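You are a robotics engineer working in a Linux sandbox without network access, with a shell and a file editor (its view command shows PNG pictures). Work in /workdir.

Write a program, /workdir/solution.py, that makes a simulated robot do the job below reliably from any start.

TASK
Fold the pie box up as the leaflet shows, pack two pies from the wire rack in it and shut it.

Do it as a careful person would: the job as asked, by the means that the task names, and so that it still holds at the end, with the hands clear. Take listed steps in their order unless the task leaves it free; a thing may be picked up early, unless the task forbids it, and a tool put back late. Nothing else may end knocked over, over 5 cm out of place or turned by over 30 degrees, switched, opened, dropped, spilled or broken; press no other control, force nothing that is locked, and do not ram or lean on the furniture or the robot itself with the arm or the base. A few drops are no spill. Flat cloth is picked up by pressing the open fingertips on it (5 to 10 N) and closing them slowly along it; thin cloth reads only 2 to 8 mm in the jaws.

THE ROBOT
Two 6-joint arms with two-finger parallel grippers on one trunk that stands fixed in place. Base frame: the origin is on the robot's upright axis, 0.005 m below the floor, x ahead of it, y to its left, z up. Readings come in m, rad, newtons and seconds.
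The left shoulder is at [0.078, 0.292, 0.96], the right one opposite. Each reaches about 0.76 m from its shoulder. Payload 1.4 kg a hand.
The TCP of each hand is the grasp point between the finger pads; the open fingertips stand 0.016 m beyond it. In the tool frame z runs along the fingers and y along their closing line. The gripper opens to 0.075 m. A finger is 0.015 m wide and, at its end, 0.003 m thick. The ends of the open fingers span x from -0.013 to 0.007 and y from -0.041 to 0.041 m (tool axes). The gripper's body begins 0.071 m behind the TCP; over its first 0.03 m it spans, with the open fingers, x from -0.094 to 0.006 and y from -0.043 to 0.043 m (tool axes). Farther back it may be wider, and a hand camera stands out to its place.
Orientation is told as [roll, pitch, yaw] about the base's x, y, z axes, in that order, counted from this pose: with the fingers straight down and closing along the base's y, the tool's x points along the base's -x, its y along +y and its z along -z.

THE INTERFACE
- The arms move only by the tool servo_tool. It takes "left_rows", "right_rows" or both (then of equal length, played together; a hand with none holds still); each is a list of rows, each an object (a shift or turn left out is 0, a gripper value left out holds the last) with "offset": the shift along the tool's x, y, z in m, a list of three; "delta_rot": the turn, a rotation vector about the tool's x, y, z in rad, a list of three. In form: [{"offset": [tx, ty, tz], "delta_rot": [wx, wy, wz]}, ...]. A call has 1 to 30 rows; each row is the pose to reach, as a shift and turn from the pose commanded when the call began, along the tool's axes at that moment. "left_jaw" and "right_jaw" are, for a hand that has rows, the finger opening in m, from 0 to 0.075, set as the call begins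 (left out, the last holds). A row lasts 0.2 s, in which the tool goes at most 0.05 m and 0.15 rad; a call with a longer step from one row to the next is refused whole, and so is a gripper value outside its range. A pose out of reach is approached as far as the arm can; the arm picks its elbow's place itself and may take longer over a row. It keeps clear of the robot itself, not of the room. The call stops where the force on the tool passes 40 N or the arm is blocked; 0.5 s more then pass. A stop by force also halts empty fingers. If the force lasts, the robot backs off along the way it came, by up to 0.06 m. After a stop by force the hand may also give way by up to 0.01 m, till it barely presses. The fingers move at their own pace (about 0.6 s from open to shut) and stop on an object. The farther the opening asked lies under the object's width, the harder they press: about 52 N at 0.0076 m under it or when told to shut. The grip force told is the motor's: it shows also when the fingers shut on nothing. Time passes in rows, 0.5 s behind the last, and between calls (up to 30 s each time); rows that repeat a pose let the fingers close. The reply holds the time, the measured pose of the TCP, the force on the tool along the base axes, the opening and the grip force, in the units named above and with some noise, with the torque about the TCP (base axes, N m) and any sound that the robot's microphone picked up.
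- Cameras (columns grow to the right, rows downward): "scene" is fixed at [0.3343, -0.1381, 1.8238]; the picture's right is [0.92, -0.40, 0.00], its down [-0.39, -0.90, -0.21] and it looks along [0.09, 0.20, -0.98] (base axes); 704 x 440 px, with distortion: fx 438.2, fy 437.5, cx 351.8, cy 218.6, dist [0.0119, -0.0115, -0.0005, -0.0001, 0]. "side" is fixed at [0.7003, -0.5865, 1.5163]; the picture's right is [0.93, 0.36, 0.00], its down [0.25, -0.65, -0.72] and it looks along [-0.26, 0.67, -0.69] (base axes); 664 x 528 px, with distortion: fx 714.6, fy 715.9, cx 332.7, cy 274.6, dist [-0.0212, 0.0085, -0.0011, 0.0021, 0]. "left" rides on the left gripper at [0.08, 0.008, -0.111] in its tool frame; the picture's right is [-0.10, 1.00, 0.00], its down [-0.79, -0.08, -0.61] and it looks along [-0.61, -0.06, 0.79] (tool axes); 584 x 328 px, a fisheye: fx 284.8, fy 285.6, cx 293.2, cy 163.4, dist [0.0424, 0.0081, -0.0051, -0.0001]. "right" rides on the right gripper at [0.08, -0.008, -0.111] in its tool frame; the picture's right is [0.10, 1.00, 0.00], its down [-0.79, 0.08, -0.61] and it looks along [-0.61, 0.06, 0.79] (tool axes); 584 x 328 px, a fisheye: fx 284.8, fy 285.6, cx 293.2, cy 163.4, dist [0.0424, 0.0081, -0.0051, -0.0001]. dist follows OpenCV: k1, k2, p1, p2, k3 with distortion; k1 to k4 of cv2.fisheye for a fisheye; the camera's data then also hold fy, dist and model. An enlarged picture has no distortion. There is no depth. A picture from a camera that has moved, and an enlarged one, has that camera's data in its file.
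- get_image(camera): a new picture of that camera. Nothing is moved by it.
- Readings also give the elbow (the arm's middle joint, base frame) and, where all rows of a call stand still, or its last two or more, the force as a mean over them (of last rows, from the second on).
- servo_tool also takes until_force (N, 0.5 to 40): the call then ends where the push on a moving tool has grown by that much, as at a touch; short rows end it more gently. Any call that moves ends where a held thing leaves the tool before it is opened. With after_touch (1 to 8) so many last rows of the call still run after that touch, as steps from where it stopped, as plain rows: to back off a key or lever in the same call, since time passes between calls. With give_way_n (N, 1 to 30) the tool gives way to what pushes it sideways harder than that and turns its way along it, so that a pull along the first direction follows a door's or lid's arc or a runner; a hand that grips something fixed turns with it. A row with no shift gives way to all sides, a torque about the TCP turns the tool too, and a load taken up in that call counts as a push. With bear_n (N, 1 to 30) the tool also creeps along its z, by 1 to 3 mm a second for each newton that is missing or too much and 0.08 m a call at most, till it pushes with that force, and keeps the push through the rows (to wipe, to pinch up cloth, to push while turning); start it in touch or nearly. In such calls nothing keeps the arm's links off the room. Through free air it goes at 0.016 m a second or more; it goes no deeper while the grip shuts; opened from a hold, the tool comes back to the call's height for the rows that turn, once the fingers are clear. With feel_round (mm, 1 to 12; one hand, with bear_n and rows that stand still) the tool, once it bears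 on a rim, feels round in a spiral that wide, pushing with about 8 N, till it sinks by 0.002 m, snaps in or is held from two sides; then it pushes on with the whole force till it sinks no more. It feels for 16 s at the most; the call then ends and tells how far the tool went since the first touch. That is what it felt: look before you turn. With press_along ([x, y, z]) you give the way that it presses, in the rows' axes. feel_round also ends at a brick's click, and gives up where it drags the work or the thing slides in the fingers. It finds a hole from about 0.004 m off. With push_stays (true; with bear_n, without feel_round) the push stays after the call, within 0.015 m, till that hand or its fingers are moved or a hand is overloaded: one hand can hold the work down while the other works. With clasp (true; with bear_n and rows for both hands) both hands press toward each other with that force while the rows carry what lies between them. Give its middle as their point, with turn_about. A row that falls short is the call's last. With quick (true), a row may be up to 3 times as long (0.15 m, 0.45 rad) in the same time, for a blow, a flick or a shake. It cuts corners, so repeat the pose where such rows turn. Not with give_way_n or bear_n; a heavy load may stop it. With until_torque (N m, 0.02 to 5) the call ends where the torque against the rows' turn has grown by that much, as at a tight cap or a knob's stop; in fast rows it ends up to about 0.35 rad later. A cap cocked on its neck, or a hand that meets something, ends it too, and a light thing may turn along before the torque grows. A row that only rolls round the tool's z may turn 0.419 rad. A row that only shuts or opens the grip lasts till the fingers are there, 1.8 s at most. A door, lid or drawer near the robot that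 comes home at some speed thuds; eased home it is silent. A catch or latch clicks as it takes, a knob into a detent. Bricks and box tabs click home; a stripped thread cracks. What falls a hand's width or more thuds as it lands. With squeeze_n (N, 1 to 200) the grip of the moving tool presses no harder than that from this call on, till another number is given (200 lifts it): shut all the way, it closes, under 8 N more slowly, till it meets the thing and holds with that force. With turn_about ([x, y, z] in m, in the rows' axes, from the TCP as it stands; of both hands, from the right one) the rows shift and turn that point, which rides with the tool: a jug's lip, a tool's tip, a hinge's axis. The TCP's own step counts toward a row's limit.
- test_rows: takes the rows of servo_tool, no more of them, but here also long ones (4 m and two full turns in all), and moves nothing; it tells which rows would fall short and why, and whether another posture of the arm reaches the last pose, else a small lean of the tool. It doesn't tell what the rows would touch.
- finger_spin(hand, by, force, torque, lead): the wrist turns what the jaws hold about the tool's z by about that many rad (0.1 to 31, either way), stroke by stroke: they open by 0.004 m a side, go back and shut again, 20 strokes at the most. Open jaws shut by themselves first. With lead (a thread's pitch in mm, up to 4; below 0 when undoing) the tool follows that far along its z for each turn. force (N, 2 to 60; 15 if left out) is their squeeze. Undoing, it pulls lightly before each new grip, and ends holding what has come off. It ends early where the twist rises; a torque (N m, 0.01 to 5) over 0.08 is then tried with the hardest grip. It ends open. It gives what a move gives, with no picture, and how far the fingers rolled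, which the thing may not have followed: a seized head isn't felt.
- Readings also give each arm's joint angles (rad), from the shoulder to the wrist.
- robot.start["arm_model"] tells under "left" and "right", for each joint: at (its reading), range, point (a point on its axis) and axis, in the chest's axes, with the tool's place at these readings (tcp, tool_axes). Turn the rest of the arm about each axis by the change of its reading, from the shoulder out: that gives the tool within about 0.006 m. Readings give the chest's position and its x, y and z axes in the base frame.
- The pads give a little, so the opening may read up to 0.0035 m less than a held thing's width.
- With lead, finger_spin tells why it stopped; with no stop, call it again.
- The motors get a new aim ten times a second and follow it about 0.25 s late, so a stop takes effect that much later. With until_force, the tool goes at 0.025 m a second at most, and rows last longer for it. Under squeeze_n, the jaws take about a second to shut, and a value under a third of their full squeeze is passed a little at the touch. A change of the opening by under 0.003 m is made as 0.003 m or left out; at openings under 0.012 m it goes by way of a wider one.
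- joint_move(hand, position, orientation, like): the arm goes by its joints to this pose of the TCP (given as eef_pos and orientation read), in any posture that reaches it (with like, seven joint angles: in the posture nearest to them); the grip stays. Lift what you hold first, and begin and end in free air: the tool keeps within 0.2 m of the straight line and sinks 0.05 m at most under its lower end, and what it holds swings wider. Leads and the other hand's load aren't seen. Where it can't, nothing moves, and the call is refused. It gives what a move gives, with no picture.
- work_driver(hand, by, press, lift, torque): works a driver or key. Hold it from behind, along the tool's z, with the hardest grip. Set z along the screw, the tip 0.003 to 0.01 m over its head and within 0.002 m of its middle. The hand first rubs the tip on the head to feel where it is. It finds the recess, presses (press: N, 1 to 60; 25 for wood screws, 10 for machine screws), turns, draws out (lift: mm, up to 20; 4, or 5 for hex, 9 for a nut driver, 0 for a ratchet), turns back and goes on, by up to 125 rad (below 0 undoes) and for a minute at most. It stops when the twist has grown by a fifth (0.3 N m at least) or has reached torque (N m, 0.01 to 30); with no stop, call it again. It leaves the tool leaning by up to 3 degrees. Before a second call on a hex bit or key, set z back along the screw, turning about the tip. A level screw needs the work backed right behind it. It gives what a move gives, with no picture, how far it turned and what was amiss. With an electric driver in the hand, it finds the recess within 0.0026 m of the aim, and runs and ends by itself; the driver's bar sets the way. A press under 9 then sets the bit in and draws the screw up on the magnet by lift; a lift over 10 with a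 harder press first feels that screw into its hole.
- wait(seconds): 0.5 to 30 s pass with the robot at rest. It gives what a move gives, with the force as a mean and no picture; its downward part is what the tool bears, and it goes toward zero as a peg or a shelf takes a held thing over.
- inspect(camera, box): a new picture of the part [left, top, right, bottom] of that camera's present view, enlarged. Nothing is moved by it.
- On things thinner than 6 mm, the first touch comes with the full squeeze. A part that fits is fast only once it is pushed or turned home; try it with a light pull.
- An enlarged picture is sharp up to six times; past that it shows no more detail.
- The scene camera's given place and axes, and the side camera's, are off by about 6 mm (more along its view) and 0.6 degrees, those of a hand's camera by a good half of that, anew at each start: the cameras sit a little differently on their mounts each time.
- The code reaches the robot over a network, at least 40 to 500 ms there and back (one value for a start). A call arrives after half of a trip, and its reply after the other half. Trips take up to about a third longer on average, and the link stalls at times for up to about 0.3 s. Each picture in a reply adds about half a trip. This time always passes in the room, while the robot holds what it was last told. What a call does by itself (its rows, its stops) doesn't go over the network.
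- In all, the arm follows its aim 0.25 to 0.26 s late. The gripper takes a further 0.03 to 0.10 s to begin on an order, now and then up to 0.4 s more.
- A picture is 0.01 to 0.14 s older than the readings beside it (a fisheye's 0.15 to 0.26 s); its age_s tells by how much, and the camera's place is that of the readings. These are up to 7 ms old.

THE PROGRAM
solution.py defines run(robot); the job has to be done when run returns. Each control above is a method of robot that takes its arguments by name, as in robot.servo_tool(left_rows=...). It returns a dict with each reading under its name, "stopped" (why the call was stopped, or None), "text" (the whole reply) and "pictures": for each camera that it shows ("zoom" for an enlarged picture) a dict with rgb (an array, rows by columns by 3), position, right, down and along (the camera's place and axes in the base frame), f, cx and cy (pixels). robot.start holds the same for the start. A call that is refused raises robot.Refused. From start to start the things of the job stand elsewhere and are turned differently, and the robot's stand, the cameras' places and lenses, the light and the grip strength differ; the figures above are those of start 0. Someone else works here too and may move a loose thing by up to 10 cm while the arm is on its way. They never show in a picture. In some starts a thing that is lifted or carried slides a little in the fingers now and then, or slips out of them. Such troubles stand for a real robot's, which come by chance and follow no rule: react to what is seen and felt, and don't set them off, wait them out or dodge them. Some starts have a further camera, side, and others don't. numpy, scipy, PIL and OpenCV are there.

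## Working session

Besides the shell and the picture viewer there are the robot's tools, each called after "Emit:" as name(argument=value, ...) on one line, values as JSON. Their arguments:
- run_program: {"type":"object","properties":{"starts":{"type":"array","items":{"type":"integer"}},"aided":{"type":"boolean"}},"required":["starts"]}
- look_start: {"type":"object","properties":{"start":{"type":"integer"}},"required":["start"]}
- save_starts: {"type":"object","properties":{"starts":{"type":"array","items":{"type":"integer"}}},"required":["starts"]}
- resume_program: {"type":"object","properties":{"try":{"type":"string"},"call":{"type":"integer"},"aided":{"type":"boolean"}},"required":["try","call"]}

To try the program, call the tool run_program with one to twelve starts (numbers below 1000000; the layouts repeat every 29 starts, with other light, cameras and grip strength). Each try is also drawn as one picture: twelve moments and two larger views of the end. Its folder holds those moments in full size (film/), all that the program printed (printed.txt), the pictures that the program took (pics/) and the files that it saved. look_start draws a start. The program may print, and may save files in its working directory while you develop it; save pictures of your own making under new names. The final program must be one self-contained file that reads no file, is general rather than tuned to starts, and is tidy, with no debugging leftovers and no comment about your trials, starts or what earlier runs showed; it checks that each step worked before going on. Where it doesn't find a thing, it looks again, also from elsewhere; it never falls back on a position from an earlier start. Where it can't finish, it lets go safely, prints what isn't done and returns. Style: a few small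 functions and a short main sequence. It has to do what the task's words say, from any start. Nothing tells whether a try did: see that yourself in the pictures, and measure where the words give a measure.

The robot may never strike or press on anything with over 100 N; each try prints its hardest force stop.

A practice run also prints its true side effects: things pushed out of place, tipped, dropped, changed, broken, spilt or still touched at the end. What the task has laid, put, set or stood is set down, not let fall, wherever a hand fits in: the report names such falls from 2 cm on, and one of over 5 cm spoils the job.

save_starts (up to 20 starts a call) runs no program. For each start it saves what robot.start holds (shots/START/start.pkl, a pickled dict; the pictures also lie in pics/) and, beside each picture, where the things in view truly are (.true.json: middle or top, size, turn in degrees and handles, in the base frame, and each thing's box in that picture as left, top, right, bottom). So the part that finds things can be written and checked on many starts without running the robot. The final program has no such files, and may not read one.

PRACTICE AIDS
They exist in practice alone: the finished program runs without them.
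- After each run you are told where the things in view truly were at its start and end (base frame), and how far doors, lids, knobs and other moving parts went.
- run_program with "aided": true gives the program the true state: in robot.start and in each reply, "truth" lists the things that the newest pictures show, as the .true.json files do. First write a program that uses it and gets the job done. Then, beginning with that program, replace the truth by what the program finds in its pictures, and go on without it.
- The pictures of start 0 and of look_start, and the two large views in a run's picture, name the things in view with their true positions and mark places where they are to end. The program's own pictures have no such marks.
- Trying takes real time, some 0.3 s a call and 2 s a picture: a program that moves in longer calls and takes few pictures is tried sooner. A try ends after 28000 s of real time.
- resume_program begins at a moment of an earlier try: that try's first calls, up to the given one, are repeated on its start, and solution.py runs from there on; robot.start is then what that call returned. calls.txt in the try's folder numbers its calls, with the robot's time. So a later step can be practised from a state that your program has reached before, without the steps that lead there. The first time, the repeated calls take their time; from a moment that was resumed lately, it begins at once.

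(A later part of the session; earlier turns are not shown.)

Emit:
run_program(starts=[174,175,177,179,180,181,183,184,190,194,197,199], aided=false)

```text
start 174: the program ran to its end; ended at 2550 s after 1072 calls; force stops 0; side effects: none; picture: runs/090_start174/film.png
truly, at the start (base frame, m): pie box middle [0.496, 0.166, 0.74], turned 67.0 degrees; pie middle [0.55, -0.046, 0.766], turned -78.0 degrees; pie box inside top [0.495, 0.166, 0.741], turned 67.0 degrees; pie middle [0.573, -0.131, 0.766], turned -71.0 degrees; pie box lid middle [0.327, 0.239, 0.74], turned to -0.0 degrees (shut 90.0, open 0.0); pie box back wall middle [0.409, 0.203, 0.74], turned to -0.0 degrees (shut 90.0, open 0.0); pie box right lid wing middle [0.363, 0.329, 0.74], turned to 0.0 degrees (shut 90.0, open 0.0); pie box right back ear middle [0.452, 0.301, 0.74], turned to 0.0 degrees (shut 90.0, open 0.0); pie box lid flap middle [0.249, 0.273, 0.74], turned to 0.0 degrees (shut 90.0, open 0.0); pie box left lid wing middle [0.286, 0.152, 0.74], turned to 0.0 degrees (shut 90.0, open 0.0); pie box left back ear middle [0.367, 0.105, 0.74], turned to 0.0 degrees (shut 90.0, open 0.0); pie box right side middle [0.539, 0.264, 0.74], turned to -0.0 degrees (shut 90.0, open 0.0); pie box left side middle [0.453, 0.067, 0.74], turned to 0.0 degrees (shut 90.0, open 0.0); pie box front wall middle [0.583, 0.128, 0.74], turned to -0.0 degrees (shut 90.0, open 0.0); pie box right front ear middle [0.626, 0.226, 0.74], turned to -0.0 degrees (shut 90.0, open 0.0); box leaflet middle [0.655, 0.394, 0.871], turned -46.0 degrees
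truly, at the end (base frame, m): pie box middle [0.391, 0.141, 0.74], turned 8.0 degrees; pie middle [0.355, 0.141, 0.755], turned 7.0 degrees; pie box inside top [0.391, 0.143, 0.741], turned 8.0 degrees; pie middle [0.422, 0.15, 0.755], turned 8.0 degrees; teal t-shirt middle [0.061, 0.697, 0.762], its own corners (two of the hem, then the upper outer ends) [[0.005, 0.625, 0.74], [0.097, 0.624, 0.754], [0.16, 0.664, 0.749], [-0.03, 0.753, 0.74]], the middle of its top edge [0.165, 0.739, 0.753], 24% lying open; pie box left back ear middle [0.33, 0.2, 0.766], turned to 89.5 degrees (shut 90.0, open 0.0); pie box back wall middle [0.382, 0.211, 0.766], turned to 87.7 degrees (shut 90.0, open 0.0); pie box right back ear middle [0.435, 0.214, 0.766], turned to 89.5 degrees (shut 90.0, open 0.0); pie box left lid wing middle [0.314, 0.136, 0.768], turned to 90.3 degrees (shut 90.0, open 0.0); pie box left side middle [0.31, 0.131, 0.766], turned to 89.8 degrees (shut 90.0, open 0.0); pie box lid middle [0.39, 0.148, 0.788], turned to 95.2 degrees (shut 90.0, open 0.0)
truly, parts that move: pie box lid turns from 90 (shut) to 0 (open) degrees: -0 at the start, -4.4 to 95.3 on the way, 95.2 at the end; pie box back wall turns from 90 (shut) to 0 (open) degrees: -0 at the start, -1.3 to 90.5 on the way, 87.7 at the end; pie box right lid wing turns from 90 (shut) to 0 (open) degrees: 0 at the start, 0 to 154.2 on the way, 88.8 at the end; pie box right back ear turns from 90 (shut) to 0 (open) degrees: 0 at the start, -27.9 to 158.5 on the way, 89.5 at the end; pie box lid flap turns from 90 (shut) to 0 (open) degrees: 0 at the start, -13.6 to 108.9 on the way, 84.4 at the end; pie box left lid wing turns from 90 (shut) to 0 (open) degrees: 0 at the start, 0 to 153.3 on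 the way, 90.3 at the end; pie box left back ear turns from 90 (shut) to 0 (open) degrees: 0 at the start, -33.6 to 159.1 on the way, 89.5 at the end; pie box right side turns from 90 (shut) to 0 (open) degrees: -0 at the start, -0 to 146.7 on the way, 89.8 at the end
Done: finding the things.
Done: folding up the sides.
Done: folding in the ears.
Done: closing the front wall.
Broke off a step (fold in): out of reach.
Done: folding the back wall, wings and flap.
Done: packing the pies.
Done: shutting the lid.
Done: putting the rack back if it was pulled.

start 175: the program ran to its end; ended at 2342 s after 1052 calls; force stops 0; side effects: none; picture: runs/090_start175/film.png
truly, at the start (base frame, m): pie box middle [0.352, 0.151, 0.733], turned 23.0 degrees; pie middle [0.383, -0.16, 0.759], turned -173.0 degrees; pie box inside top [0.351, 0.152, 0.734], turned 23.0 degrees; pie middle [0.471, -0.155, 0.759], turned -180.0 degrees; napkin middle [0.351, -0.435, 0.752], its own corners [[0.298, -0.457, 0.734], [0.361, -0.526, 0.737], [0.409, -0.491, 0.735], [0.353, -0.308, 0.734]], 28% lying open; pie box back wall middle [0.315, 0.238, 0.733], turned to -0.0 degrees (shut 90.0, open 0.0); pie box right back ear middle [0.415, 0.279, 0.733], turned to 0.0 degrees (shut 90.0, open 0.0); pie box lid middle [0.281, 0.321, 0.733], turned to 0.0 degrees (shut 90.0, open 0.0); pie box left back ear middle [0.217, 0.197, 0.733], turned to 0.0 degrees (shut 90.0, open 0.0); pie box right side middle [0.451, 0.192, 0.733], turned to -0.0 degrees (shut 90.0, open 0.0); pie box left side middle [0.253, 0.109, 0.733], turned to 0.0 degrees (shut 90.0, open 0.0); pie box right lid wing middle [0.369, 0.36, 0.733], turned to 0.0 degrees (shut 90.0, open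 0.0); pie box left lid wing middle [0.191, 0.287, 0.733], turned to 0.0 degrees (shut 90.0, open 0.0); pie box front wall middle [0.388, 0.063, 0.733], turned to -0.0 degrees (shut 90.0, open 0.0); pie box right front ear middle [0.487, 0.104, 0.733], turned to -0.0 degrees (shut 90.0, open 0.0); pie box wall top middle [0.399, 0.036, 0.733], turned to -0.0 degrees (shut 90.0, open 0.0)
truly, at the end (base frame, m): pie box middle [0.417, 0.032, 0.733], turned 17.0 degrees; pie middle [0.448, 0.046, 0.748], turned -163.0 degrees; pie box inside top [0.417, 0.033, 0.734], turned 17.0 degrees; pie middle [0.384, 0.027, 0.748], turned -162.0 degrees; napkin middle [0.351, -0.435, 0.752], its own corners [[0.298, -0.457, 0.734], [0.361, -0.526, 0.737], [0.409, -0.491, 0.735], [0.353, -0.308, 0.734]], 28% lying open; wire rack middle [0.428, -0.157, 0.738], turned 93.0 degrees; wooden saucer middle [0.451, -0.754, 0.741], turned -94.0 degrees; teal t-shirt middle [0.45, 0.777, 0.754], its own corners (two of the hem, then the upper outer ends) [[0.36, 0.763, 0.733], [0.426, 0.7, 0.746], [0.499, 0.686, 0.742], [0.421, 0.88, 0.732]], the middle of its top edge [0.554, 0.737, 0.745], 24% lying open
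truly, parts that move: pie box back wall turns from 90 (shut) to 0 (open) degrees: -0 at the start, -1.6 to 90.5 on the way, 87.7 at the end; pie box right back ear turns from 90 (shut) to 0 (open) degrees: 0 at the start, -40.3 to 159.5 on the way, 89.5 at the end; pie box lid turns from 90 (shut) to 0 (open) degrees: 0 at the start, -3.2 to 95.3 on the way, 95.2 at the end; pie box left back ear turns from 90 (shut) to 0 (open) degrees: 0 at the start, -41.1 to 159.4 on the way, 89.5 at the end; pie box right side turns from 90 (shut) to 0 (open) degrees: -0 at the start, -0 to 149.7 on the way, 89.9 at the end; pie box left side turns from 90 (shut) to 0 (open) degrees: 0 at the start, 0 to 149.9 on the way, 89.8 at the end; pie box right lid wing turns from 90 (shut) to 0 (open) degrees: 0 at the start, 0 to 154.2 on the way, 90.2 at the end; pie box left lid wing turns from 90 (shut) to 0 (open) degrees: 0 at the start, 0 to 152.2 on the way, 90 at the end
Done: finding the things.
Done: folding up the sides.
Done: folding in the ears.
Done: closing the front wall.
Done: folding the back wall, wings and flap.
Done: packing the pies.
Done: shutting the lid.
Done: putting the rack back if it was pulled.

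start 177: the program ran to its end; ended at 2271 s after 1042 calls; force stops 0; side effects: none; picture: runs/090_start177/film.png
truly, at the start (base frame, m): pie box middle [0.512, 0.124, 0.738], turned 9.0 degrees; pie middle [0.514, -0.124, 0.764], turned -16.0 degrees; pie box inside top [0.511, 0.126, 0.74], turned 9.0 degrees; pie middle [0.431, -0.094, 0.764], turned -23.0 degrees; pie box left back ear middle [0.391, 0.201, 0.738], turned to 0.0 degrees (shut 90.0, open 0.0); pie box left side middle [0.406, 0.108, 0.738], turned to 0.0 degrees (shut 90.0, open 0.0); pie box left lid wing middle [0.388, 0.294, 0.738], turned to 0.0 degrees (shut 90.0, open 0.0); pie box back wall middle [0.497, 0.218, 0.738], turned to -0.0 degrees (shut 90.0, open 0.0); pie box lid middle [0.483, 0.306, 0.738], turned to -0.0 degrees (shut 90.0, open 0.0); pie box left front ear middle [0.421, 0.014, 0.738], turned to -0.0 degrees (shut 90.0, open 0.0); pie box lid flap middle [0.47, 0.39, 0.738], turned to 0.0 degrees (shut 90.0, open 0.0); pie box front wall middle [0.526, 0.031, 0.738], turned to -0.0 degrees (shut 90.0, open 0.0); pie box right back ear middle [0.603, 0.234, 0.738], turned to 0.0 degrees (shut 90.0, open 0.0); napkin middle [0.565, -0.378, 0.758], its own corners [[0.513, -0.403, 0.739], [0.582, -0.467, 0.743], [0.627, -0.429, 0.741], [0.557, -0.25, 0.739]], 28% lying open; pie box right lid wing middle [0.578, 0.324, 0.738], turned to 0.0 degrees (shut 90.0, open 0.0); pie box wall top middle [0.531, 0.002, 0.738], turned to -0.0 degrees (shut 90.0, open 0.0)
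truly, at the end (base frame, m): pie box middle [0.457, 0.102, 0.738], turned 26.0 degrees; pie middle [0.482, 0.122, 0.753], turned 26.0 degrees; pie box inside top [0.456, 0.103, 0.74], turned 26.0 degrees; pie middle [0.426, 0.091, 0.753], turned 26.0 degrees; napkin middle [0.565, -0.378, 0.758], its own corners [[0.513, -0.403, 0.739], [0.582, -0.467, 0.743], [0.627, -0.429, 0.741], [0.557, -0.25, 0.739]], 28% lying open
truly, parts that move: pie box left back ear turns from 90 (shut) to 0 (open) degrees: 0 at the start, -27.9 to 159.6 on the way, 89.5 at the end; pie box left side turns from 90 (shut) to 0 (open) degrees: 0 at the start, 0 to 146.8 on the way, 89.8 at the end; pie box left lid wing turns from 90 (shut) to 0 (open) degrees: 0 at the start, 0 to 153.6 on the way, 90.9 at the end; pie box back wall turns from 90 (shut) to 0 (open) degrees: -0 at the start, -1.7 to 90.5 on the way, 87.7 at the end; pie box lid turns from 90 (shut) to 0 (open) degrees: -0 at the start, -2.5 to 95.2 on the way, 95.2 at the end; pie box left front ear turns from 90 (shut) to 0 (open) degrees: -0 at the start, -27.9 to 159.4 on the way, 89.6 at the end; pie box lid flap turns from 90 (shut) to 0 (open) degrees: 0 at the start, -10 to 109.7 on the way, 84.5 at the end; pie box front wall turns from 90 (shut) to 0 (open) degrees: -0 at the start, -1.3 to 90.7 on the way, 89.4 at the end
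Done: finding the things.
Done: folding up the sides.
Done: folding in the ears.
Done: closing the front wall.
Done: folding the back wall, wings and flap.
Done: packing the pies.
Done: shutting the lid.
Done: putting the rack back if it was pulled.

start 179: the program ran to its end; ended at 126 s after 58 calls; force stops 0; side effects: none; picture: runs/090_start179/film.png
truly, at the start (base frame, m): pie box middle [0.43, 0.155, 0.725], turned 32.0 degrees; pie middle [0.702, -0.115, 0.753], turned 11.0 degrees; pie box inside top [0.43, 0.156, 0.727], turned 32.0 degrees; pie middle [0.614, -0.125, 0.752], turned 4.0 degrees; pie box left side middle [0.339, 0.098, 0.725], turned to 0.0 degrees (shut 90.0, open 0.0); pie box back wall middle [0.38, 0.235, 0.725], turned to -0.0 degrees (shut 90.0, open 0.0); pie box left back ear middle [0.29, 0.178, 0.725], turned to 0.0 degrees (shut 90.0, open 0.0); pie box front wall middle [0.481, 0.074, 0.725], turned to -0.0 degrees (shut 90.0, open 0.0); pie box left front ear middle [0.39, 0.017, 0.725], turned to -0.0 degrees (shut 90.0, open 0.0); pie box lid middle [0.333, 0.311, 0.725], turned to 0.0 degrees (shut 90.0, open 0.0); pie box left lid wing middle [0.25, 0.263, 0.725], turned to 0.0 degrees (shut 90.0, open 0.0); pie box right side middle [0.521, 0.211, 0.725], turned to -0.0 degrees (shut 90.0, open 0.0); pie box wall top middle [0.496, 0.05, 0.725], turned to -0.0 degrees (shut 90.0, open 0.0); pie box right back ear middle [0.471, 0.291, 0.725], turned to 0.0 degrees (shut 90.0, open 0.0); pie box inner wall middle [0.511, 0.026, 0.725], turned to -0.0 degrees (shut 90.0, open 0.0); pie box right front ear middle [0.571, 0.131, 0.725], turned to -0.0 degrees (shut 90.0, open 0.0)
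truly, at the end (base frame, m): pie box middle [0.43, 0.155, 0.725], turned 32.0 degrees; pie middle [0.702, -0.115, 0.753], turned 11.0 degrees; pie box inside top [0.43, 0.156, 0.727], turned 32.0 degrees; pie middle [0.614, -0.125, 0.752], turned 4.0 degrees; pie box lid flap middle [0.288, 0.383, 0.725], turned to 0.0 degrees (shut 90.0, open 0.0); teal t-shirt middle [0.057, 0.653, 0.747], its own corners (two of the hem, then the upper outer ends) [[0.006, 0.577, 0.726], [0.098, 0.583, 0.739], [0.158, 0.627, 0.735], [-0.038, 0.702, 0.725]], the middle of its top edge [0.157, 0.703, 0.738], 24% lying open; pie box lid middle [0.333, 0.311, 0.725], turned to 0.0 degrees (shut 90.0, open 0.0); pie box right lid wing middle [0.413, 0.365, 0.725], turned to 0.0 degrees (shut 90.0, open 0.0); pie box left lid wing middle [0.25, 0.263, 0.725], turned to 0.0 degrees (shut 90.0, open 0.0); pie box back wall middle [0.38, 0.235, 0.725], turned to -0.0 degrees (shut 90.0, open 0.0); pie box right back ear middle [0.471, 0.291, 0.725], turned to 0.0 degrees (shut 90.0, open 0.0); pie box left back ear middle [0.29, 0.178, 0.725], turned to 0.0 degrees (shut 90.0, open 0.0)
truly, parts that move: pie box left side turns from 90 (shut) to 0 (open) degrees: 0 at the start, 0 to 0 on the way, 0 at the end; pie box back wall turns from 90 (shut) to 0 (open) degrees: -0 at the start, -0 to -0 on the way, -0 at the end; pie box left back ear turns from 90 (shut) to 0 (open) degrees: 0 at the start, 0 to 0 on the way, 0 at the end; pie box front wall turns from 90 (shut) to 0 (open) degrees: -0 at the start, -0 to -0 on the way, -0 at the end; pie box left front ear turns from 90 (shut) to 0 (open) degrees: -0 at the start, -0 to -0 on the way, -0 at the end; pie box lid turns from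 90 (shut) to 0 (open) degrees: 0 at the start, 0 to 0 on the way, 0 at the end; pie box left lid wing turns from 90 (shut) to 0 (open) degrees: 0 at the start, 0 to 0 on the way, 0 at the end; pie box right side turns from 90 (shut) to 0 (open) degrees: -0 at the start, -0 to -0 on the way, -0 at the end
Gave up: a move fell short. Not done: finding the things; folding up the sides; folding in the ears; closing the front wall; folding the back wall, wings and flap; packing the pies; shutting the lid; putting the rack back if it was pulled.

start 180: the program ran to its end; ended at 2585 s after 1068 calls; force stops 0; side effects: none; picture: runs/090_start180/film.png
truly, at the start (base frame, m): pie box middle [0.514, 0.036, 0.733], turned 20.0 degrees; pie middle [0.589, -0.25, 0.759], turned 16.0 degrees; pie box inside top [0.513, 0.038, 0.734], turned 20.0 degrees; pie middle [0.673, -0.222, 0.759], turned 23.0 degrees; teal t-shirt middle [0.145, 0.568, 0.754], its own corners (two of the hem, then the upper outer ends) [[0.081, 0.504, 0.733], [0.172, 0.492, 0.746], [0.24, 0.524, 0.742], [0.061, 0.634, 0.732]], the middle of its top edge [0.253, 0.598, 0.745], 24% lying open; pie box lid flap middle [0.423, 0.29, 0.733], turned to 0.0 degrees (shut 90.0, open 0.0); pie box lid middle [0.452, 0.21, 0.733], turned to 0.0 degrees (shut 90.0, open 0.0); pie box left lid wing middle [0.36, 0.18, 0.733], turned to 0.0 degrees (shut 90.0, open 0.0); pie box right lid wing middle [0.541, 0.245, 0.733], turned to 0.0 degrees (shut 90.0, open 0.0); pie box back wall middle [0.482, 0.126, 0.733], turned to -0.0 degrees (shut 90.0, open 0.0)
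truly, at the end (base frame, m): pie box middle [0.4, 0.03, 0.733], turned 17.0 degrees; pie middle [0.367, 0.027, 0.748], turned 17.0 degrees; pie box inside top [0.399, 0.032, 0.734], turned 17.0 degrees; pie middle [0.431, 0.045, 0.748], turned 18.0 degrees; teal t-shirt middle [0.145, 0.568, 0.754], its own corners (two of the hem, then the upper outer ends) [[0.081, 0.504, 0.733], [0.172, 0.492, 0.746], [0.24, 0.524, 0.742], [0.061, 0.634, 0.732]], the middle of its top edge [0.253, 0.598, 0.745], 24% lying open
truly, parts that move: pie box lid flap turns from 90 (shut) to 0 (open) degrees: 0 at the start, -15.1 to 108.7 on the way, 84.4 at the end; pie box lid turns from 90 (shut) to 0 (open) degrees: 0 at the start, -2.6 to 95.3 on the way, 95.2 at the end; pie box left lid wing turns from 90 (shut) to 0 (open) degrees: 0 at the start, 0 to 153.8 on the way, 91.1 at the end; pie box right lid wing turns from 90 (shut) to 0 (open) degrees: 0 at the start, 0 to 154.4 on the way, 89.3 at the end; pie box back wall turns from 90 (shut) to 0 (open) degrees: -0 at the start, -3.3 to 90.5 on the way, 87.7 at the end; pie box left back ear turns from 90 (shut) to 0 (open) degrees: 0 at the start, -52 to 160 on the way, 89.5 at the end; pie box left side turns from 90 (shut) to 0 (open) degrees: 0 at the start, 0 to 152.8 on the way, 90.2 at the end; pie box right back ear turns from 90 (shut) to 0 (open) degrees: 0 at the start, -27.2 to 159.5 on the way, 89.5 at the end
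Done: finding the things.
Done: folding up the sides.
Done: folding in the ears.
Done: closing the front wall.
Done: folding the back wall, wings and flap.
Done: packing the pies.
Done: shutting the lid.
Done: putting the rack back if it was pulled.

start 181: the program ran to its end; ended at 2561 s after 1163 calls; force stops 0; side effects: none; picture: runs/090_start181/film.png
truly, at the start (base frame, m): pie box middle [0.481, 0.089, 0.727], turned 31.0 degrees; pie middle [0.607, -0.192, 0.753], turned -133.0 degrees; pie box inside top [0.481, 0.09, 0.729], turned 31.0 degrees; pie middle [0.671, -0.132, 0.753], turned -140.0 degrees; pie box left back ear middle [0.341, 0.113, 0.727], turned to 0.0 degrees (shut 90.0, open 0.0); pie box left lid wing middle [0.302, 0.198, 0.727], turned to 0.0 degrees (shut 90.0, open 0.0); pie box back wall middle [0.432, 0.169, 0.727], turned to -0.0 degrees (shut 90.0, open 0.0); pie box lid middle [0.385, 0.246, 0.727], turned to 0.0 degrees (shut 90.0, open 0.0); pie box left side middle [0.39, 0.033, 0.727], turned to 0.0 degrees (shut 90.0, open 0.0); pie box lid flap middle [0.341, 0.318, 0.727], turned to 0.0 degrees (shut 90.0, open 0.0); pie box right back ear middle [0.524, 0.225, 0.727], turned to 0.0 degrees (shut 90.0, open 0.0); pie box right lid wing middle [0.466, 0.298, 0.727], turned to 0.0 degrees (shut 90.0, open 0.0); pie box left front ear middle [0.44, -0.048, 0.727], turned to -0.0 degrees (shut 90.0, open 0.0); pie box right side middle [0.573, 0.144, 0.727], turned to -0.0 degrees (shut 90.0, open 0.0); pie box front wall middle [0.531, 0.008, 0.727], turned to -0.0 degrees (shut 90.0, open 0.0); pie box wall top middle [0.546, -0.017, 0.727], turned to -0.0 degrees (shut 90.0, open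 0.0)
truly, at the end (base frame, m): pie box middle [0.379, 0.143, 0.727], turned 5.0 degrees; pie middle [0.346, 0.149, 0.742], turned 5.0 degrees; pie box inside top [0.379, 0.145, 0.729], turned 5.0 degrees; pie middle [0.41, 0.154, 0.742], turned -175.0 degrees; teal t-shirt middle [0.103, 0.61, 0.749], its own corners (two of the hem, then the upper outer ends) [[0.048, 0.537, 0.727], [0.14, 0.538, 0.741], [0.202, 0.58, 0.736], [0.01, 0.664, 0.727]], the middle of its top edge [0.205, 0.655, 0.74], 24% lying open; pie box left back ear middle [0.32, 0.204, 0.753], turned to 89.5 degrees (shut 90.0, open 0.0); pie box back wall middle [0.373, 0.213, 0.753], turned to 87.7 degrees (shut 90.0, open 0.0); pie box right back ear middle [0.426, 0.213, 0.753], turned to 89.5 degrees (shut 90.0, open 0.0)
truly, parts that move: pie box left back ear turns from 90 (shut) to 0 (open) degrees: 0 at the start, -47.3 to 160.3 on the way, 89.5 at the end; pie box left lid wing turns from 90 (shut) to 0 (open) degrees: 0 at the start, 0 to 151.8 on the way, 90.3 at the end; pie box back wall turns from 90 (shut) to 0 (open) degrees: -0 at the start, -1.4 to 90.5 on the way, 87.7 at the end; pie box lid turns from 90 (shut) to 0 (open) degrees: 0 at the start, -3.2 to 94.8 on the way, 94.8 at the end; pie box left side turns from 90 (shut) to 0 (open) degrees: 0 at the start, 0 to 151.5 on the way, 89.7 at the end; pie box lid flap turns from 90 (shut) to 0 (open) degrees: 0 at the start, -18 to 106.2 on the way, 84.9 at the end; pie box right back ear turns from 90 (shut) to 0 (open) degrees: 0 at the start, -22.1 to 159.6 on the way, 89.5 at the end; pie box right lid wing turns from 90 (shut) to 0 (open) degrees: 0 at the start, -0.4 to 154.4 on the way, 90.1 at the end
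Done: finding the things.
Done: folding up the sides.
Done: folding in the ears.
Done: closing the front wall.
Done: folding the back wall, wings and flap.
Done: packing the pies.
Done: shutting the lid.
Done: putting the rack back if it was pulled.

start 183: the program ran to its end; ended at 2673 s after 1147 calls; force stops 0; side effects: none; picture: runs/090_start183/film.png
truly, at the start (base frame, m): pie box middle [0.359, 0.168, 0.731], turned -9.0 degrees; pie middle [0.426, -0.134, 0.757], turned 151.0 degrees; pie box inside top [0.359, 0.17, 0.733], turned -9.0 degrees; pie middle [0.5, -0.182, 0.758], turned 144.0 degrees; pie box front wall middle [0.344, 0.075, 0.731], turned to -0.0 degrees (shut 90.0, open 0.0); pie box right side middle [0.465, 0.151, 0.731], turned to -0.0 degrees (shut 90.0, open 0.0); pie box back wall middle [0.374, 0.262, 0.731], turned to -0.0 degrees (shut 90.0, open 0.0); pie box wall top middle [0.339, 0.046, 0.731], turned to -0.0 degrees (shut 90.0, open 0.0); pie box left side middle [0.253, 0.185, 0.731], turned to 0.0 degrees (shut 90.0, open 0.0); pie box right front ear middle [0.45, 0.057, 0.731], turned to -0.0 degrees (shut 90.0, open 0.0); pie box right back ear middle [0.48, 0.244, 0.731], turned to 0.0 degrees (shut 90.0, open 0.0); pie box inner wall middle [0.335, 0.018, 0.731], turned to -0.0 degrees (shut 90.0, open 0.0); pie box left front ear middle [0.238, 0.092, 0.731], turned to -0.0 degrees (shut 90.0, open 0.0); pie box left back ear middle [0.269, 0.278, 0.731], turned to 0.0 degrees (shut 90.0, open 0.0); pie box lid middle [0.389, 0.35, 0.731], turned to 0.0 degrees (shut 90.0, open 0.0); wire rack middle [0.463, -0.158, 0.737], turned 57.0 degrees
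truly, at the end (base frame, m): pie box middle [0.395, 0.14, 0.731], turned 6.0 degrees; pie box inside top [0.395, 0.142, 0.733], turned 6.0 degrees; napkin middle [0.305, -0.401, 0.751], its own corners [[0.251, -0.421, 0.732], [0.313, -0.492, 0.736], [0.362, -0.458, 0.734], [0.311, -0.274, 0.733]], 28% lying open; wooden saucer middle [0.396, -0.723, 0.74], turned -95.0 degrees; pie box left back ear middle [0.335, 0.201, 0.757], turned to 89.4 degrees (shut 90.0, open 0.0); pie box back wall middle [0.388, 0.21, 0.757], turned to 87.6 degrees (shut 90.0, open 0.0); pie box right back ear middle [0.441, 0.211, 0.757], turned to 89.5 degrees (shut 90.0, open 0.0); pie box left lid wing middle [0.318, 0.137, 0.762], turned to 90.6 degrees (shut 90.0, open 0.0); pie box left side middle [0.314, 0.132, 0.757], turned to 89.4 degrees (shut 90.0, open 0.0); green teacup middle [0.386, -0.827, 0.761], turned -95.0 degrees; wire rack middle [0.463, -0.158, 0.737], turned 57.0 degrees; pie box lid middle [0.394, 0.147, 0.781], turned to 93.5 degrees (shut 90.0, open 0.0); teal t-shirt middle [0.439, 0.808, 0.753], its own corners (two of the hem, then the upper outer ends) [[0.348, 0.796, 0.732], [0.413, 0.731, 0.745], [0.486, 0.715, 0.741], [0.413, 0.912, 0.731]], the middle of its top edge [0.542, 0.765, 0.744], 24% lying open
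truly, parts that move: pie box front wall turns from 90 (shut) to 0 (open) degrees: -0 at the start, -1.2 to 90.6 on the way, 89.4 at the end; pie box right side turns from 90 (shut) to 0 (open) degrees: -0 at the start, -0 to 148.7 on the way, 89.4 at the end; pie box back wall turns from 90 (shut) to 0 (open) degrees: -0 at the start, -2.3 to 90.5 on the way, 87.6 at the end; pie box wall top turns from 90 (shut) to 0 (open) degrees: -0 at the start, -0.1 to 98.3 on the way, 89.4 at the end; pie box left side turns from 90 (shut) to 0 (open) degrees: 0 at the start, 0 to 143.4 on the way, 89.4 at the end; pie box right front ear turns from 90 (shut) to 0 (open) degrees: -0 at the start, -28.6 to 158.8 on the way, 89.6 at the end; pie box right back ear turns from 90 (shut) to 0 (open) degrees: 0 at the start, -29 to 160.4 on the way, 89.5 at the end; pie box inner wall turns from 90 (shut) to 0 (open) degrees: -0 at the start, -0.1 to 104.9 on the way, 89.8 at the end
Done: finding the things.
Done: folding up the sides.
Done: folding in the ears.
Done: closing the front wall.
Done: folding the back wall, wings and flap.
Done: packing the pies.
Done: shutting the lid.
Done: putting the rack back if it was pulled.

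start 184: the program ran to its end; ended at 2638 s after 1131 calls; force stops 0; side effects: none; picture: runs/090_start184/film.png
truly, at the start (base frame, m): pie box middle [0.39, 0.142, 0.73], turned 23.0 degrees; pie middle [0.485, -0.117, 0.757], turned 130.0 degrees; pie box inside top [0.389, 0.144, 0.731], turned 23.0 degrees; pie middle [0.536, -0.189, 0.757], turned 123.0 degrees; wire rack middle [0.511, -0.153, 0.736], turned 36.0 degrees; pie box left front ear middle [0.328, 0.013, 0.73], turned to -0.0 degrees (shut 90.0, open 0.0); pie box left back ear middle [0.255, 0.188, 0.73], turned to 0.0 degrees (shut 90.0, open 0.0); pie box inner wall middle [0.449, 0.002, 0.73], turned to -0.0 degrees (shut 90.0, open 0.0); pie box left side middle [0.291, 0.101, 0.73], turned to 0.0 degrees (shut 90.0, open 0.0); pie box back wall middle [0.354, 0.23, 0.73], turned to -0.0 degrees (shut 90.0, open 0.0); pie box wall top middle [0.438, 0.028, 0.73], turned to -0.0 degrees (shut 90.0, open 0.0); pie box left lid wing middle [0.229, 0.278, 0.73], turned to 0.0 degrees (shut 90.0, open 0.0); pie box front wall middle [0.427, 0.055, 0.73], turned to -0.0 degrees (shut 90.0, open 0.0); pie box lid middle [0.319, 0.312, 0.73], turned to -0.0 degrees (shut 90.0, open 0.0); pie box right back ear middle [0.453, 0.27, 0.73], turned to 0.0 degrees (shut 90.0, open 0.0); pie box right side middle [0.489, 0.184, 0.73], turned to -0.0 degrees (shut 90.0, open 0.0)
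truly, at the end (base frame, m): pie box middle [0.416, 0.019, 0.73], turned 16.0 degrees; pie middle [0.384, 0.014, 0.745], turned -163.0 degrees; pie box inside top [0.415, 0.021, 0.731], turned 16.0 degrees; pie middle [0.448, 0.03, 0.745], turned -164.0 degrees; teal t-shirt middle [-0.093, 0.605, 0.752], its own corners (two of the hem, then the upper outer ends) [[-0.141, 0.528, 0.73], [-0.05, 0.537, 0.743], [0.009, 0.583, 0.739], [-0.189, 0.652, 0.729]], the middle of its top edge [0.006, 0.658, 0.742], 24% lying open; box leaflet middle [0.577, 0.392, 0.861], turned -41.0 degrees
truly, parts that move: pie box left front ear turns from 90 (shut) to 0 (open) degrees: -0 at the start, -27.9 to 159.5 on the way, 89.6 at the end; pie box left back ear turns from 90 (shut) to 0 (open) degrees: 0 at the start, -27.9 to 159.6 on the way, 89.5 at the end; pie box inner wall turns from 90 (shut) to 0 (open) degrees: -0 at the start, -0.1 to 107.3 on the way, 86.9 at the end; pie box left side turns from 90 (shut) to 0 (open) degrees: 0 at the start, 0 to 147.1 on the way, 89.7 at the end; pie box back wall turns from 90 (shut) to 0 (open) degrees: -0 at the start, -1.5 to 90.5 on the way, 87.9 at the end; pie box wall top turns from 90 (shut) to 0 (open) degrees: -0 at the start, -0.2 to 97.6 on the way, 92.3 at the end; pie box left lid wing turns from 90 (shut) to 0 (open) degrees: 0 at the start, 0 to 153.9 on the way, 89.5 at the end; pie box front wall turns from 90 (shut) to 0 (open) degrees: -0 at the start, -0.4 to 90.6 on the way, 89.4 at the end
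Done: finding the things.
Done: folding up the sides.
Done: folding in the ears.
Done: closing the front wall.
Done: folding the back wall, wings and flap.
Done: packing the pies.
Done: shutting the lid.
Done: putting the rack back if it was pulled.

start 190: the program ran to its end; ended at 1586 s after 821 calls; force stops 0; side effects: none; picture: runs/090_start190/film.png
truly, at the start (base frame, m): pie box middle [0.488, 0.158, 0.74], turned 37.0 degrees; pie middle [0.744, 0.079, 0.766], turned 80.0 degrees; pie box inside top [0.487, 0.159, 0.742], turned 37.0 degrees; pie middle [0.722, -0.006, 0.766], turned 73.0 degrees; pie box left back ear middle [0.346, 0.169, 0.74], turned to 0.0 degrees (shut 90.0, open 0.0); pie box left lid wing middle [0.299, 0.25, 0.74], turned to 0.0 degrees (shut 90.0, open 0.0); pie box back wall middle [0.431, 0.234, 0.74], turned to -0.0 degrees (shut 90.0, open 0.0); pie box left side middle [0.403, 0.094, 0.74], turned to 0.0 degrees (shut 90.0, open 0.0); pie box lid middle [0.377, 0.305, 0.74], turned to -0.0 degrees (shut 90.0, open 0.0); pie box lid flap middle [0.326, 0.373, 0.74], turned to 0.0 degrees (shut 90.0, open 0.0); pie box left front ear middle [0.46, 0.018, 0.74], turned to -0.0 degrees (shut 90.0, open 0.0); pie box right back ear middle [0.517, 0.298, 0.74], turned to 0.0 degrees (shut 90.0, open 0.0); pie box right lid wing middle [0.452, 0.366, 0.74], turned to 0.0 degrees (shut 90.0, open 0.0); pie box front wall middle [0.545, 0.082, 0.74], turned to -0.0 degrees (shut 90.0, open 0.0); pie box right side middle [0.574, 0.223, 0.74], turned to -0.0 degrees (shut 90.0, open 0.0); pie box wall top middle [0.563, 0.059, 0.74], turned to -0.0 degrees (shut 90.0, open 0.0)
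truly, at the end (base frame, m): pie box middle [0.448, 0.113, 0.74], turned 5.0 degrees; pie middle [0.744, 0.079, 0.766], turned 80.0 degrees; pie box inside top [0.448, 0.115, 0.742], turned 5.0 degrees; pie middle [0.722, -0.006, 0.766], turned 73.0 degrees; teal t-shirt middle [0.035, 0.649, 0.762], its own corners (two of the hem, then the upper outer ends) [[-0.012, 0.571, 0.74], [0.079, 0.582, 0.754], [0.136, 0.63, 0.75], [-0.063, 0.693, 0.74]], the middle of its top edge [0.132, 0.705, 0.753], 24% lying open; pie box lid flap middle [0.425, 0.381, 0.74], turned to 0.0 degrees (shut 90.0, open 0.0); pie box left lid wing middle [0.336, 0.292, 0.74], turned to 0.2 degrees (shut 90.0, open 0.0); pie box lid middle [0.432, 0.297, 0.74], turned to -0.0 degrees (shut 90.0, open 0.0); pie box left back ear middle [0.389, 0.174, 0.767], turned to 90.9 degrees (shut 90.0, open 0.0); pie box right lid wing middle [0.527, 0.308, 0.741], turned to 0.7 degrees (shut 90.0, open 0.0)
truly, parts that move: pie box left back ear turns from 90 (shut) to 0 (open) degrees: 0 at the start, -32.2 to 159 on the way, 90.9 at the end; pie box left lid wing turns from 90 (shut) to 0 (open) degrees: 0 at the start, 0 to 0.3 on the way, 0.2 at the end; pie box back wall turns from 90 (shut) to 0 (open) degrees: -0 at the start, -1 to 1.8 on the way, 0 at the end; pie box left side turns from 90 (shut) to 0 (open) degrees: 0 at the start, 0 to 147.8 on the way, 88.4 at the end; pie box lid turns from 90 (shut) to 0 (open) degrees: -0 at the start, -0.1 to 0.6 on the way, -0 at the end; pie box lid flap turns from 90 (shut) to 0 (open) degrees: 0 at the start, 0 to 0 on the way, 0 at the end; pie box left front ear turns from 90 (shut) to 0 (open) degrees: -0 at the start, -32.3 to 159.4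 on the way, 89.1 at the end; pie box right back ear turns from 90 (shut) to 0 (open) degrees: 0 at the start, -19.1 to 159.5 on the way, 76.2 at the end
Done: finding the things.
Done: folding up the sides.
Done: folding in the ears.
Broke off a step (roll front): the front wall does not close.
Broke off a step (roll front): the card did not give way as it should.
Gave up: it did not stay as it should. Not done: closing the front wall; folding the back wall, wings and flap; packing the pies; shutting the lid; putting the rack back if it was pulled.

start 194: the program ran to its end; ended at 2346 s after 1041 calls; force stops 0; side effects: none; picture: runs/090_start194/film.png
truly, at the start (base frame, m): pie box middle [0.444, 0.188, 0.732], turned -23.0 degrees; pie middle [0.373, -0.067, 0.758], turned 104.0 degrees; pie box inside top [0.445, 0.19, 0.733], turned -23.0 degrees; pie middle [0.387, -0.153, 0.758], turned 97.0 degrees; pie box left side middle [0.345, 0.23, 0.732], turned to 0.0 degrees (shut 90.0, open 0.0); pie box left back ear middle [0.382, 0.317, 0.732], turned to 0.0 degrees (shut 90.0, open 0.0); wire rack middle [0.38, -0.11, 0.737], turned 10.0 degrees; pie box back wall middle [0.481, 0.276, 0.732], turned to -0.0 degrees (shut 90.0, open 0.0); pie box left front ear middle [0.309, 0.142, 0.732], turned to -0.0 degrees (shut 90.0, open 0.0); pie box front wall middle [0.407, 0.101, 0.732], turned to -0.0 degrees (shut 90.0, open 0.0); pie box wall top middle [0.396, 0.074, 0.732], turned to -0.0 degrees (shut 90.0, open 0.0); pie box left lid wing middle [0.428, 0.398, 0.732], turned to 0.0 degrees (shut 90.0, open 0.0); pie box inner wall middle [0.385, 0.048, 0.732], turned to -0.0 degrees (shut 90.0, open 0.0); pie box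 right side middle [0.543, 0.147, 0.732], turned to -0.0 degrees (shut 90.0, open 0.0); pie box lid middle [0.516, 0.358, 0.732], turned to -0.0 degrees (shut 90.0, open 0.0); pie box right back ear middle [0.579, 0.234, 0.732], turned to 0.0 degrees (shut 90.0, open 0.0)
truly, at the end (base frame, m): pie box middle [0.466, 0.109, 0.732], turned 27.0 degrees; pie middle [0.492, 0.13, 0.747], turned 28.0 degrees; pie box inside top [0.465, 0.11, 0.733], turned 27.0 degrees; pie middle [0.434, 0.098, 0.747], turned -152.0 degrees; napkin middle [0.524, -0.368, 0.752], its own corners [[0.476, -0.399, 0.733], [0.552, -0.455, 0.736], [0.592, -0.411, 0.734], [0.502, -0.242, 0.733]], 28% lying open; teal t-shirt middle [0.388, 0.841, 0.754], its own corners (two of the hem, then the upper outer ends) [[0.303, 0.81, 0.732], [0.38, 0.761, 0.745], [0.455, 0.761, 0.741], [0.341, 0.937, 0.731]], the middle of its top edge [0.499, 0.822, 0.744], 24% lying open; wire rack middle [0.38, -0.109, 0.737], turned 10.0 degrees
truly, parts that move: pie box left side turns from 90 (shut) to 0 (open) degrees: 0 at the start, 0 to 146.7 on the way, 89.8 at the end; pie box left back ear turns from 90 (shut) to 0 (open) degrees: 0 at the start, -27.9 to 159 on the way, 89.5 at the end; pie box back wall turns from 90 (shut) to 0 (open) degrees: -0 at the start, -1.2 to 90.5 on the way, 87.7 at the end; pie box left front ear turns from 90 (shut) to 0 (open) degrees: -0 at the start, -27.9 to 159.9 on the way, 89.6 at the end; pie box front wall turns from 90 (shut) to 0 (open) degrees: -0 at the start, -0.2 to 90.6 on the way, 89.5 at the end; pie box wall top turns from 90 (shut) to 0 (open) degrees: -0 at the start, -0.2 to 98.5 on the way, 92.5 at the end; pie box left lid wing turns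 from 90 (shut) to 0 (open) degrees: 0 at the start, 0 to 152.9 on the way, 90.1 at the end; pie box inner wall turns from 90 (shut) to 0 (open) degrees: -0 at the start, -0.1 to 104.5 on the way, 86.7 at the end
Done: finding the things.
Done: folding up the sides.
Done: folding in the ears.
Done: closing the front wall.
Done: folding the back wall, wings and flap.
Done: packing the pies.
Done: shutting the lid.
Done: putting the rack back if it was pulled.

start 197: the program ran to its end; ended at 2446 s after 1017 calls; force stops 0; side effects: none; picture: runs/090_start197/film.png
truly, at the start (base frame, m): pie box middle [0.484, 0.187, 0.733], turned 13.0 degrees; pie middle [0.434, -0.122, 0.759], turned -51.0 degrees; pie box inside top [0.484, 0.189, 0.734], turned 13.0 degrees; pie middle [0.493, -0.188, 0.76], turned -44.0 degrees; wire rack middle [0.464, -0.155, 0.739], turned -138.0 degrees; pie box lid flap middle [0.423, 0.449, 0.733], turned to 0.0 degrees (shut 90.0, open 0.0); pie box left lid wing middle [0.348, 0.348, 0.733], turned to 0.0 degrees (shut 90.0, open 0.0); pie box lid middle [0.442, 0.367, 0.733], turned to -0.0 degrees (shut 90.0, open 0.0); pie box left front ear middle [0.402, 0.07, 0.733], turned to -0.0 degrees (shut 90.0, open 0.0); napkin middle [0.442, -0.398, 0.752], its own corners [[0.386, -0.412, 0.734], [0.44, -0.489, 0.737], [0.492, -0.46, 0.735], [0.46, -0.271, 0.734]], 28% lying open; pie box inner wall middle [0.519, 0.039, 0.733], turned to -0.0 degrees (shut 90.0, open 0.0); pie box right lid wing middle [0.535, 0.391, 0.733], turned to 0.0 degrees (shut 90.0, open 0.0); pie box wall top middle [0.512, 0.067, 0.733], turned to -0.0 degrees (shut 90.0, open 0.0); pie box left back ear middle [0.359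, 0.255, 0.733], turned to 0.0 degrees (shut 90.0, open 0.0); pie box back wall middle [0.463, 0.279, 0.733], turned to -0.0 degrees (shut 90.0, open 0.0); pie box front wall middle [0.506, 0.095, 0.733], turned to -0.0 degrees (shut 90.0, open 0.0)
truly, at the end (base frame, m): pie box middle [0.434, 0.109, 0.733], turned 5.0 degrees; pie middle [0.399, 0.11, 0.748], turned 6.0 degrees; pie box inside top [0.434, 0.111, 0.734], turned 5.0 degrees; pie middle [0.463, 0.117, 0.748], turned 5.0 degrees; napkin middle [0.442, -0.398, 0.752], its own corners [[0.386, -0.412, 0.734], [0.44, -0.489, 0.737], [0.492, -0.46, 0.735], [0.46, -0.271, 0.734]], 28% lying open; wooden saucer middle [0.499, -0.727, 0.741], turned -101.0 degrees; pie box left back ear middle [0.375, 0.17, 0.758], turned to 89.5 degrees (shut 90.0, open 0.0); wire rack middle [0.465, -0.155, 0.739], turned -138.0 degrees; pie box back wall middle [0.428, 0.179, 0.758], turned to 87.7 degrees (shut 90.0, open 0.0)
truly, parts that move: pie box lid flap turns from 90 (shut) to 0 (open) degrees: 0 at the start, -11 to 104.3 on the way, 84.4 at the end; pie box left lid wing turns from 90 (shut) to 0 (open) degrees: 0 at the start, 0 to 152.5 on the way, 90.1 at the end; pie box lid turns from 90 (shut) to 0 (open) degrees: -0 at the start, -1.2 to 95.3 on the way, 95.2 at the end; pie box left front ear turns from 90 (shut) to 0 (open) degrees: -0 at the start, -27.5 to 160.3 on the way, 89.6 at the end; pie box inner wall turns from 90 (shut) to 0 (open) degrees: -0 at the start, -0 to 107.1 on the way, 89.3 at the end; pie box right lid wing turns from 90 (shut) to 0 (open) degrees: 0 at the start, 0 to 154 on the way, 89.6 at the end; pie box wall top turns from 90 (shut) to 0 (open) degrees: -0 at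 the start, -0.1 to 98.8 on the way, 89.9 at the end; pie box left back ear turns from 90 (shut) to 0 (open) degrees: 0 at the start, -27.4 to 159.9 on the way, 89.5 at the end
Done: finding the things.
Done: folding up the sides.
Done: folding in the ears.
Done: closing the front wall.
Done: folding the back wall, wings and flap.
Done: packing the pies.
Done: shutting the lid.
Done: putting the rack back if it was pulled.

start 199: the program ran to its end; ended at 2312 s after 1064 calls; force stops 0; side effects: none; picture: runs/090_start199/film.png
truly, at the start (base frame, m): pie box middle [0.538, 0.225, 0.741], turned 81.0 degrees; pie middle [0.637, -0.029, 0.768], turned 39.0 degrees; pie box inside top [0.537, 0.225, 0.743], turned 81.0 degrees; pie middle [0.702, 0.03, 0.769], turned 46.0 degrees; pie box right lid wing middle [0.369, 0.349, 0.741], turned to 0.0 degrees (shut 90.0, open 0.0); pie box lid flap middle [0.273, 0.268, 0.741], turned to 0.0 degrees (shut 90.0, open 0.0); pie box lid middle [0.357, 0.254, 0.741], turned to -0.0 degrees (shut 90.0, open 0.0); pie box right back ear middle [0.463, 0.345, 0.741], turned to 0.0 degrees (shut 90.0, open 0.0); teal t-shirt middle [-0.093, 0.611, 0.763], its own corners (two of the hem, then the upper outer ends) [[-0.126, 0.526, 0.742], [-0.038, 0.551, 0.755], [0.011, 0.607, 0.751], [-0.196, 0.638, 0.741]], the middle of its top edge [-0.005, 0.681, 0.754], 24% lying open; pie box back wall middle [0.445, 0.24, 0.741], turned to -0.0 degrees (shut 90.0, open 0.0); pie box left lid wing middle [0.338, 0.16, 0.741], turned to 0.0 degrees (shut 90.0, open 0.0); pie box right side middle [0.556, 0.33, 0.741], turned to -0.0 degrees (shut 90.0, open 0.0)
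truly, at the end (base frame, m): pie box middle [0.394, 0.14, 0.741], turned 5.0 degrees; pie middle [0.358, 0.142, 0.757], turned 5.0 degrees; pie box inside top [0.393, 0.142, 0.743], turned 5.0 degrees; pie middle [0.422, 0.147, 0.756], turned 5.0 degrees; teal t-shirt middle [-0.093, 0.611, 0.763], its own corners (two of the hem, then the upper outer ends) [[-0.126, 0.526, 0.742], [-0.038, 0.551, 0.755], [0.011, 0.607, 0.751], [-0.196, 0.638, 0.741]], the middle of its top edge [-0.005, 0.681, 0.754], 24% lying open; pie box left back ear middle [0.335, 0.201, 0.767], turned to 89.5 degrees (shut 90.0, open 0.0); pie box back wall middle [0.387, 0.21, 0.767], turned to 87.7 degrees (shut 90.0, open 0.0); pie box right back ear middle [0.44, 0.211, 0.766], turned to 89.5 degrees (shut 90.0, open 0.0); pie box left lid wing middle [0.316, 0.138, 0.77], turned to 90.3 degrees (shut 90.0, open 0.0); pie box left side middle [0.312, 0.133, 0.767], turned to 89.8 degrees (shut 90.0, open 0.0); pie box lid middle [0.393, 0.147, 0.789], turned to 95.2 degrees (shut 90.0, open 0.0)
truly, parts that move: pie box right lid wing turns from 90 (shut) to 0 (open) degrees: 0 at the start, 0 to 154.2 on the way, 89.9 at the end; pie box lid flap turns from 90 (shut) to 0 (open) degrees: 0 at the start, -10 to 105.7 on the way, 84.5 at the end; pie box lid turns from 90 (shut) to 0 (open) degrees: -0 at the start, -4.9 to 95.2 on the way, 95.2 at the end; pie box right back ear turns from 90 (shut) to 0 (open) degrees: 0 at the start, -28.9 to 159.8 on the way, 89.5 at the end; pie box back wall turns from 90 (shut) to 0 (open) degrees: -0 at the start, -1.7 to 90.5 on the way, 87.7 at the end; pie box left lid wing turns from 90 (shut) to 0 (open) degrees: 0 at the start, 0 to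 153.2 on the way, 90.3 at the end; pie box right side turns from 90 (shut) to 0 (open) degrees: -0 at the start, -0 to 147.1 on the way, 90.8 at the end; pie box left back ear turns from 90 (shut) to 0 (open) degrees: 0 at the start, -43.9 to 159 on the way, 89.5 at the end
Done: finding the things.
Done: folding up the sides.
Done: folding in the ears.
Done: closing the front wall.
Done: folding the back wall, wings and flap.
Done: packing the pies.
Done: shutting the lid.
Done: putting the rack back if it was pulled.
```

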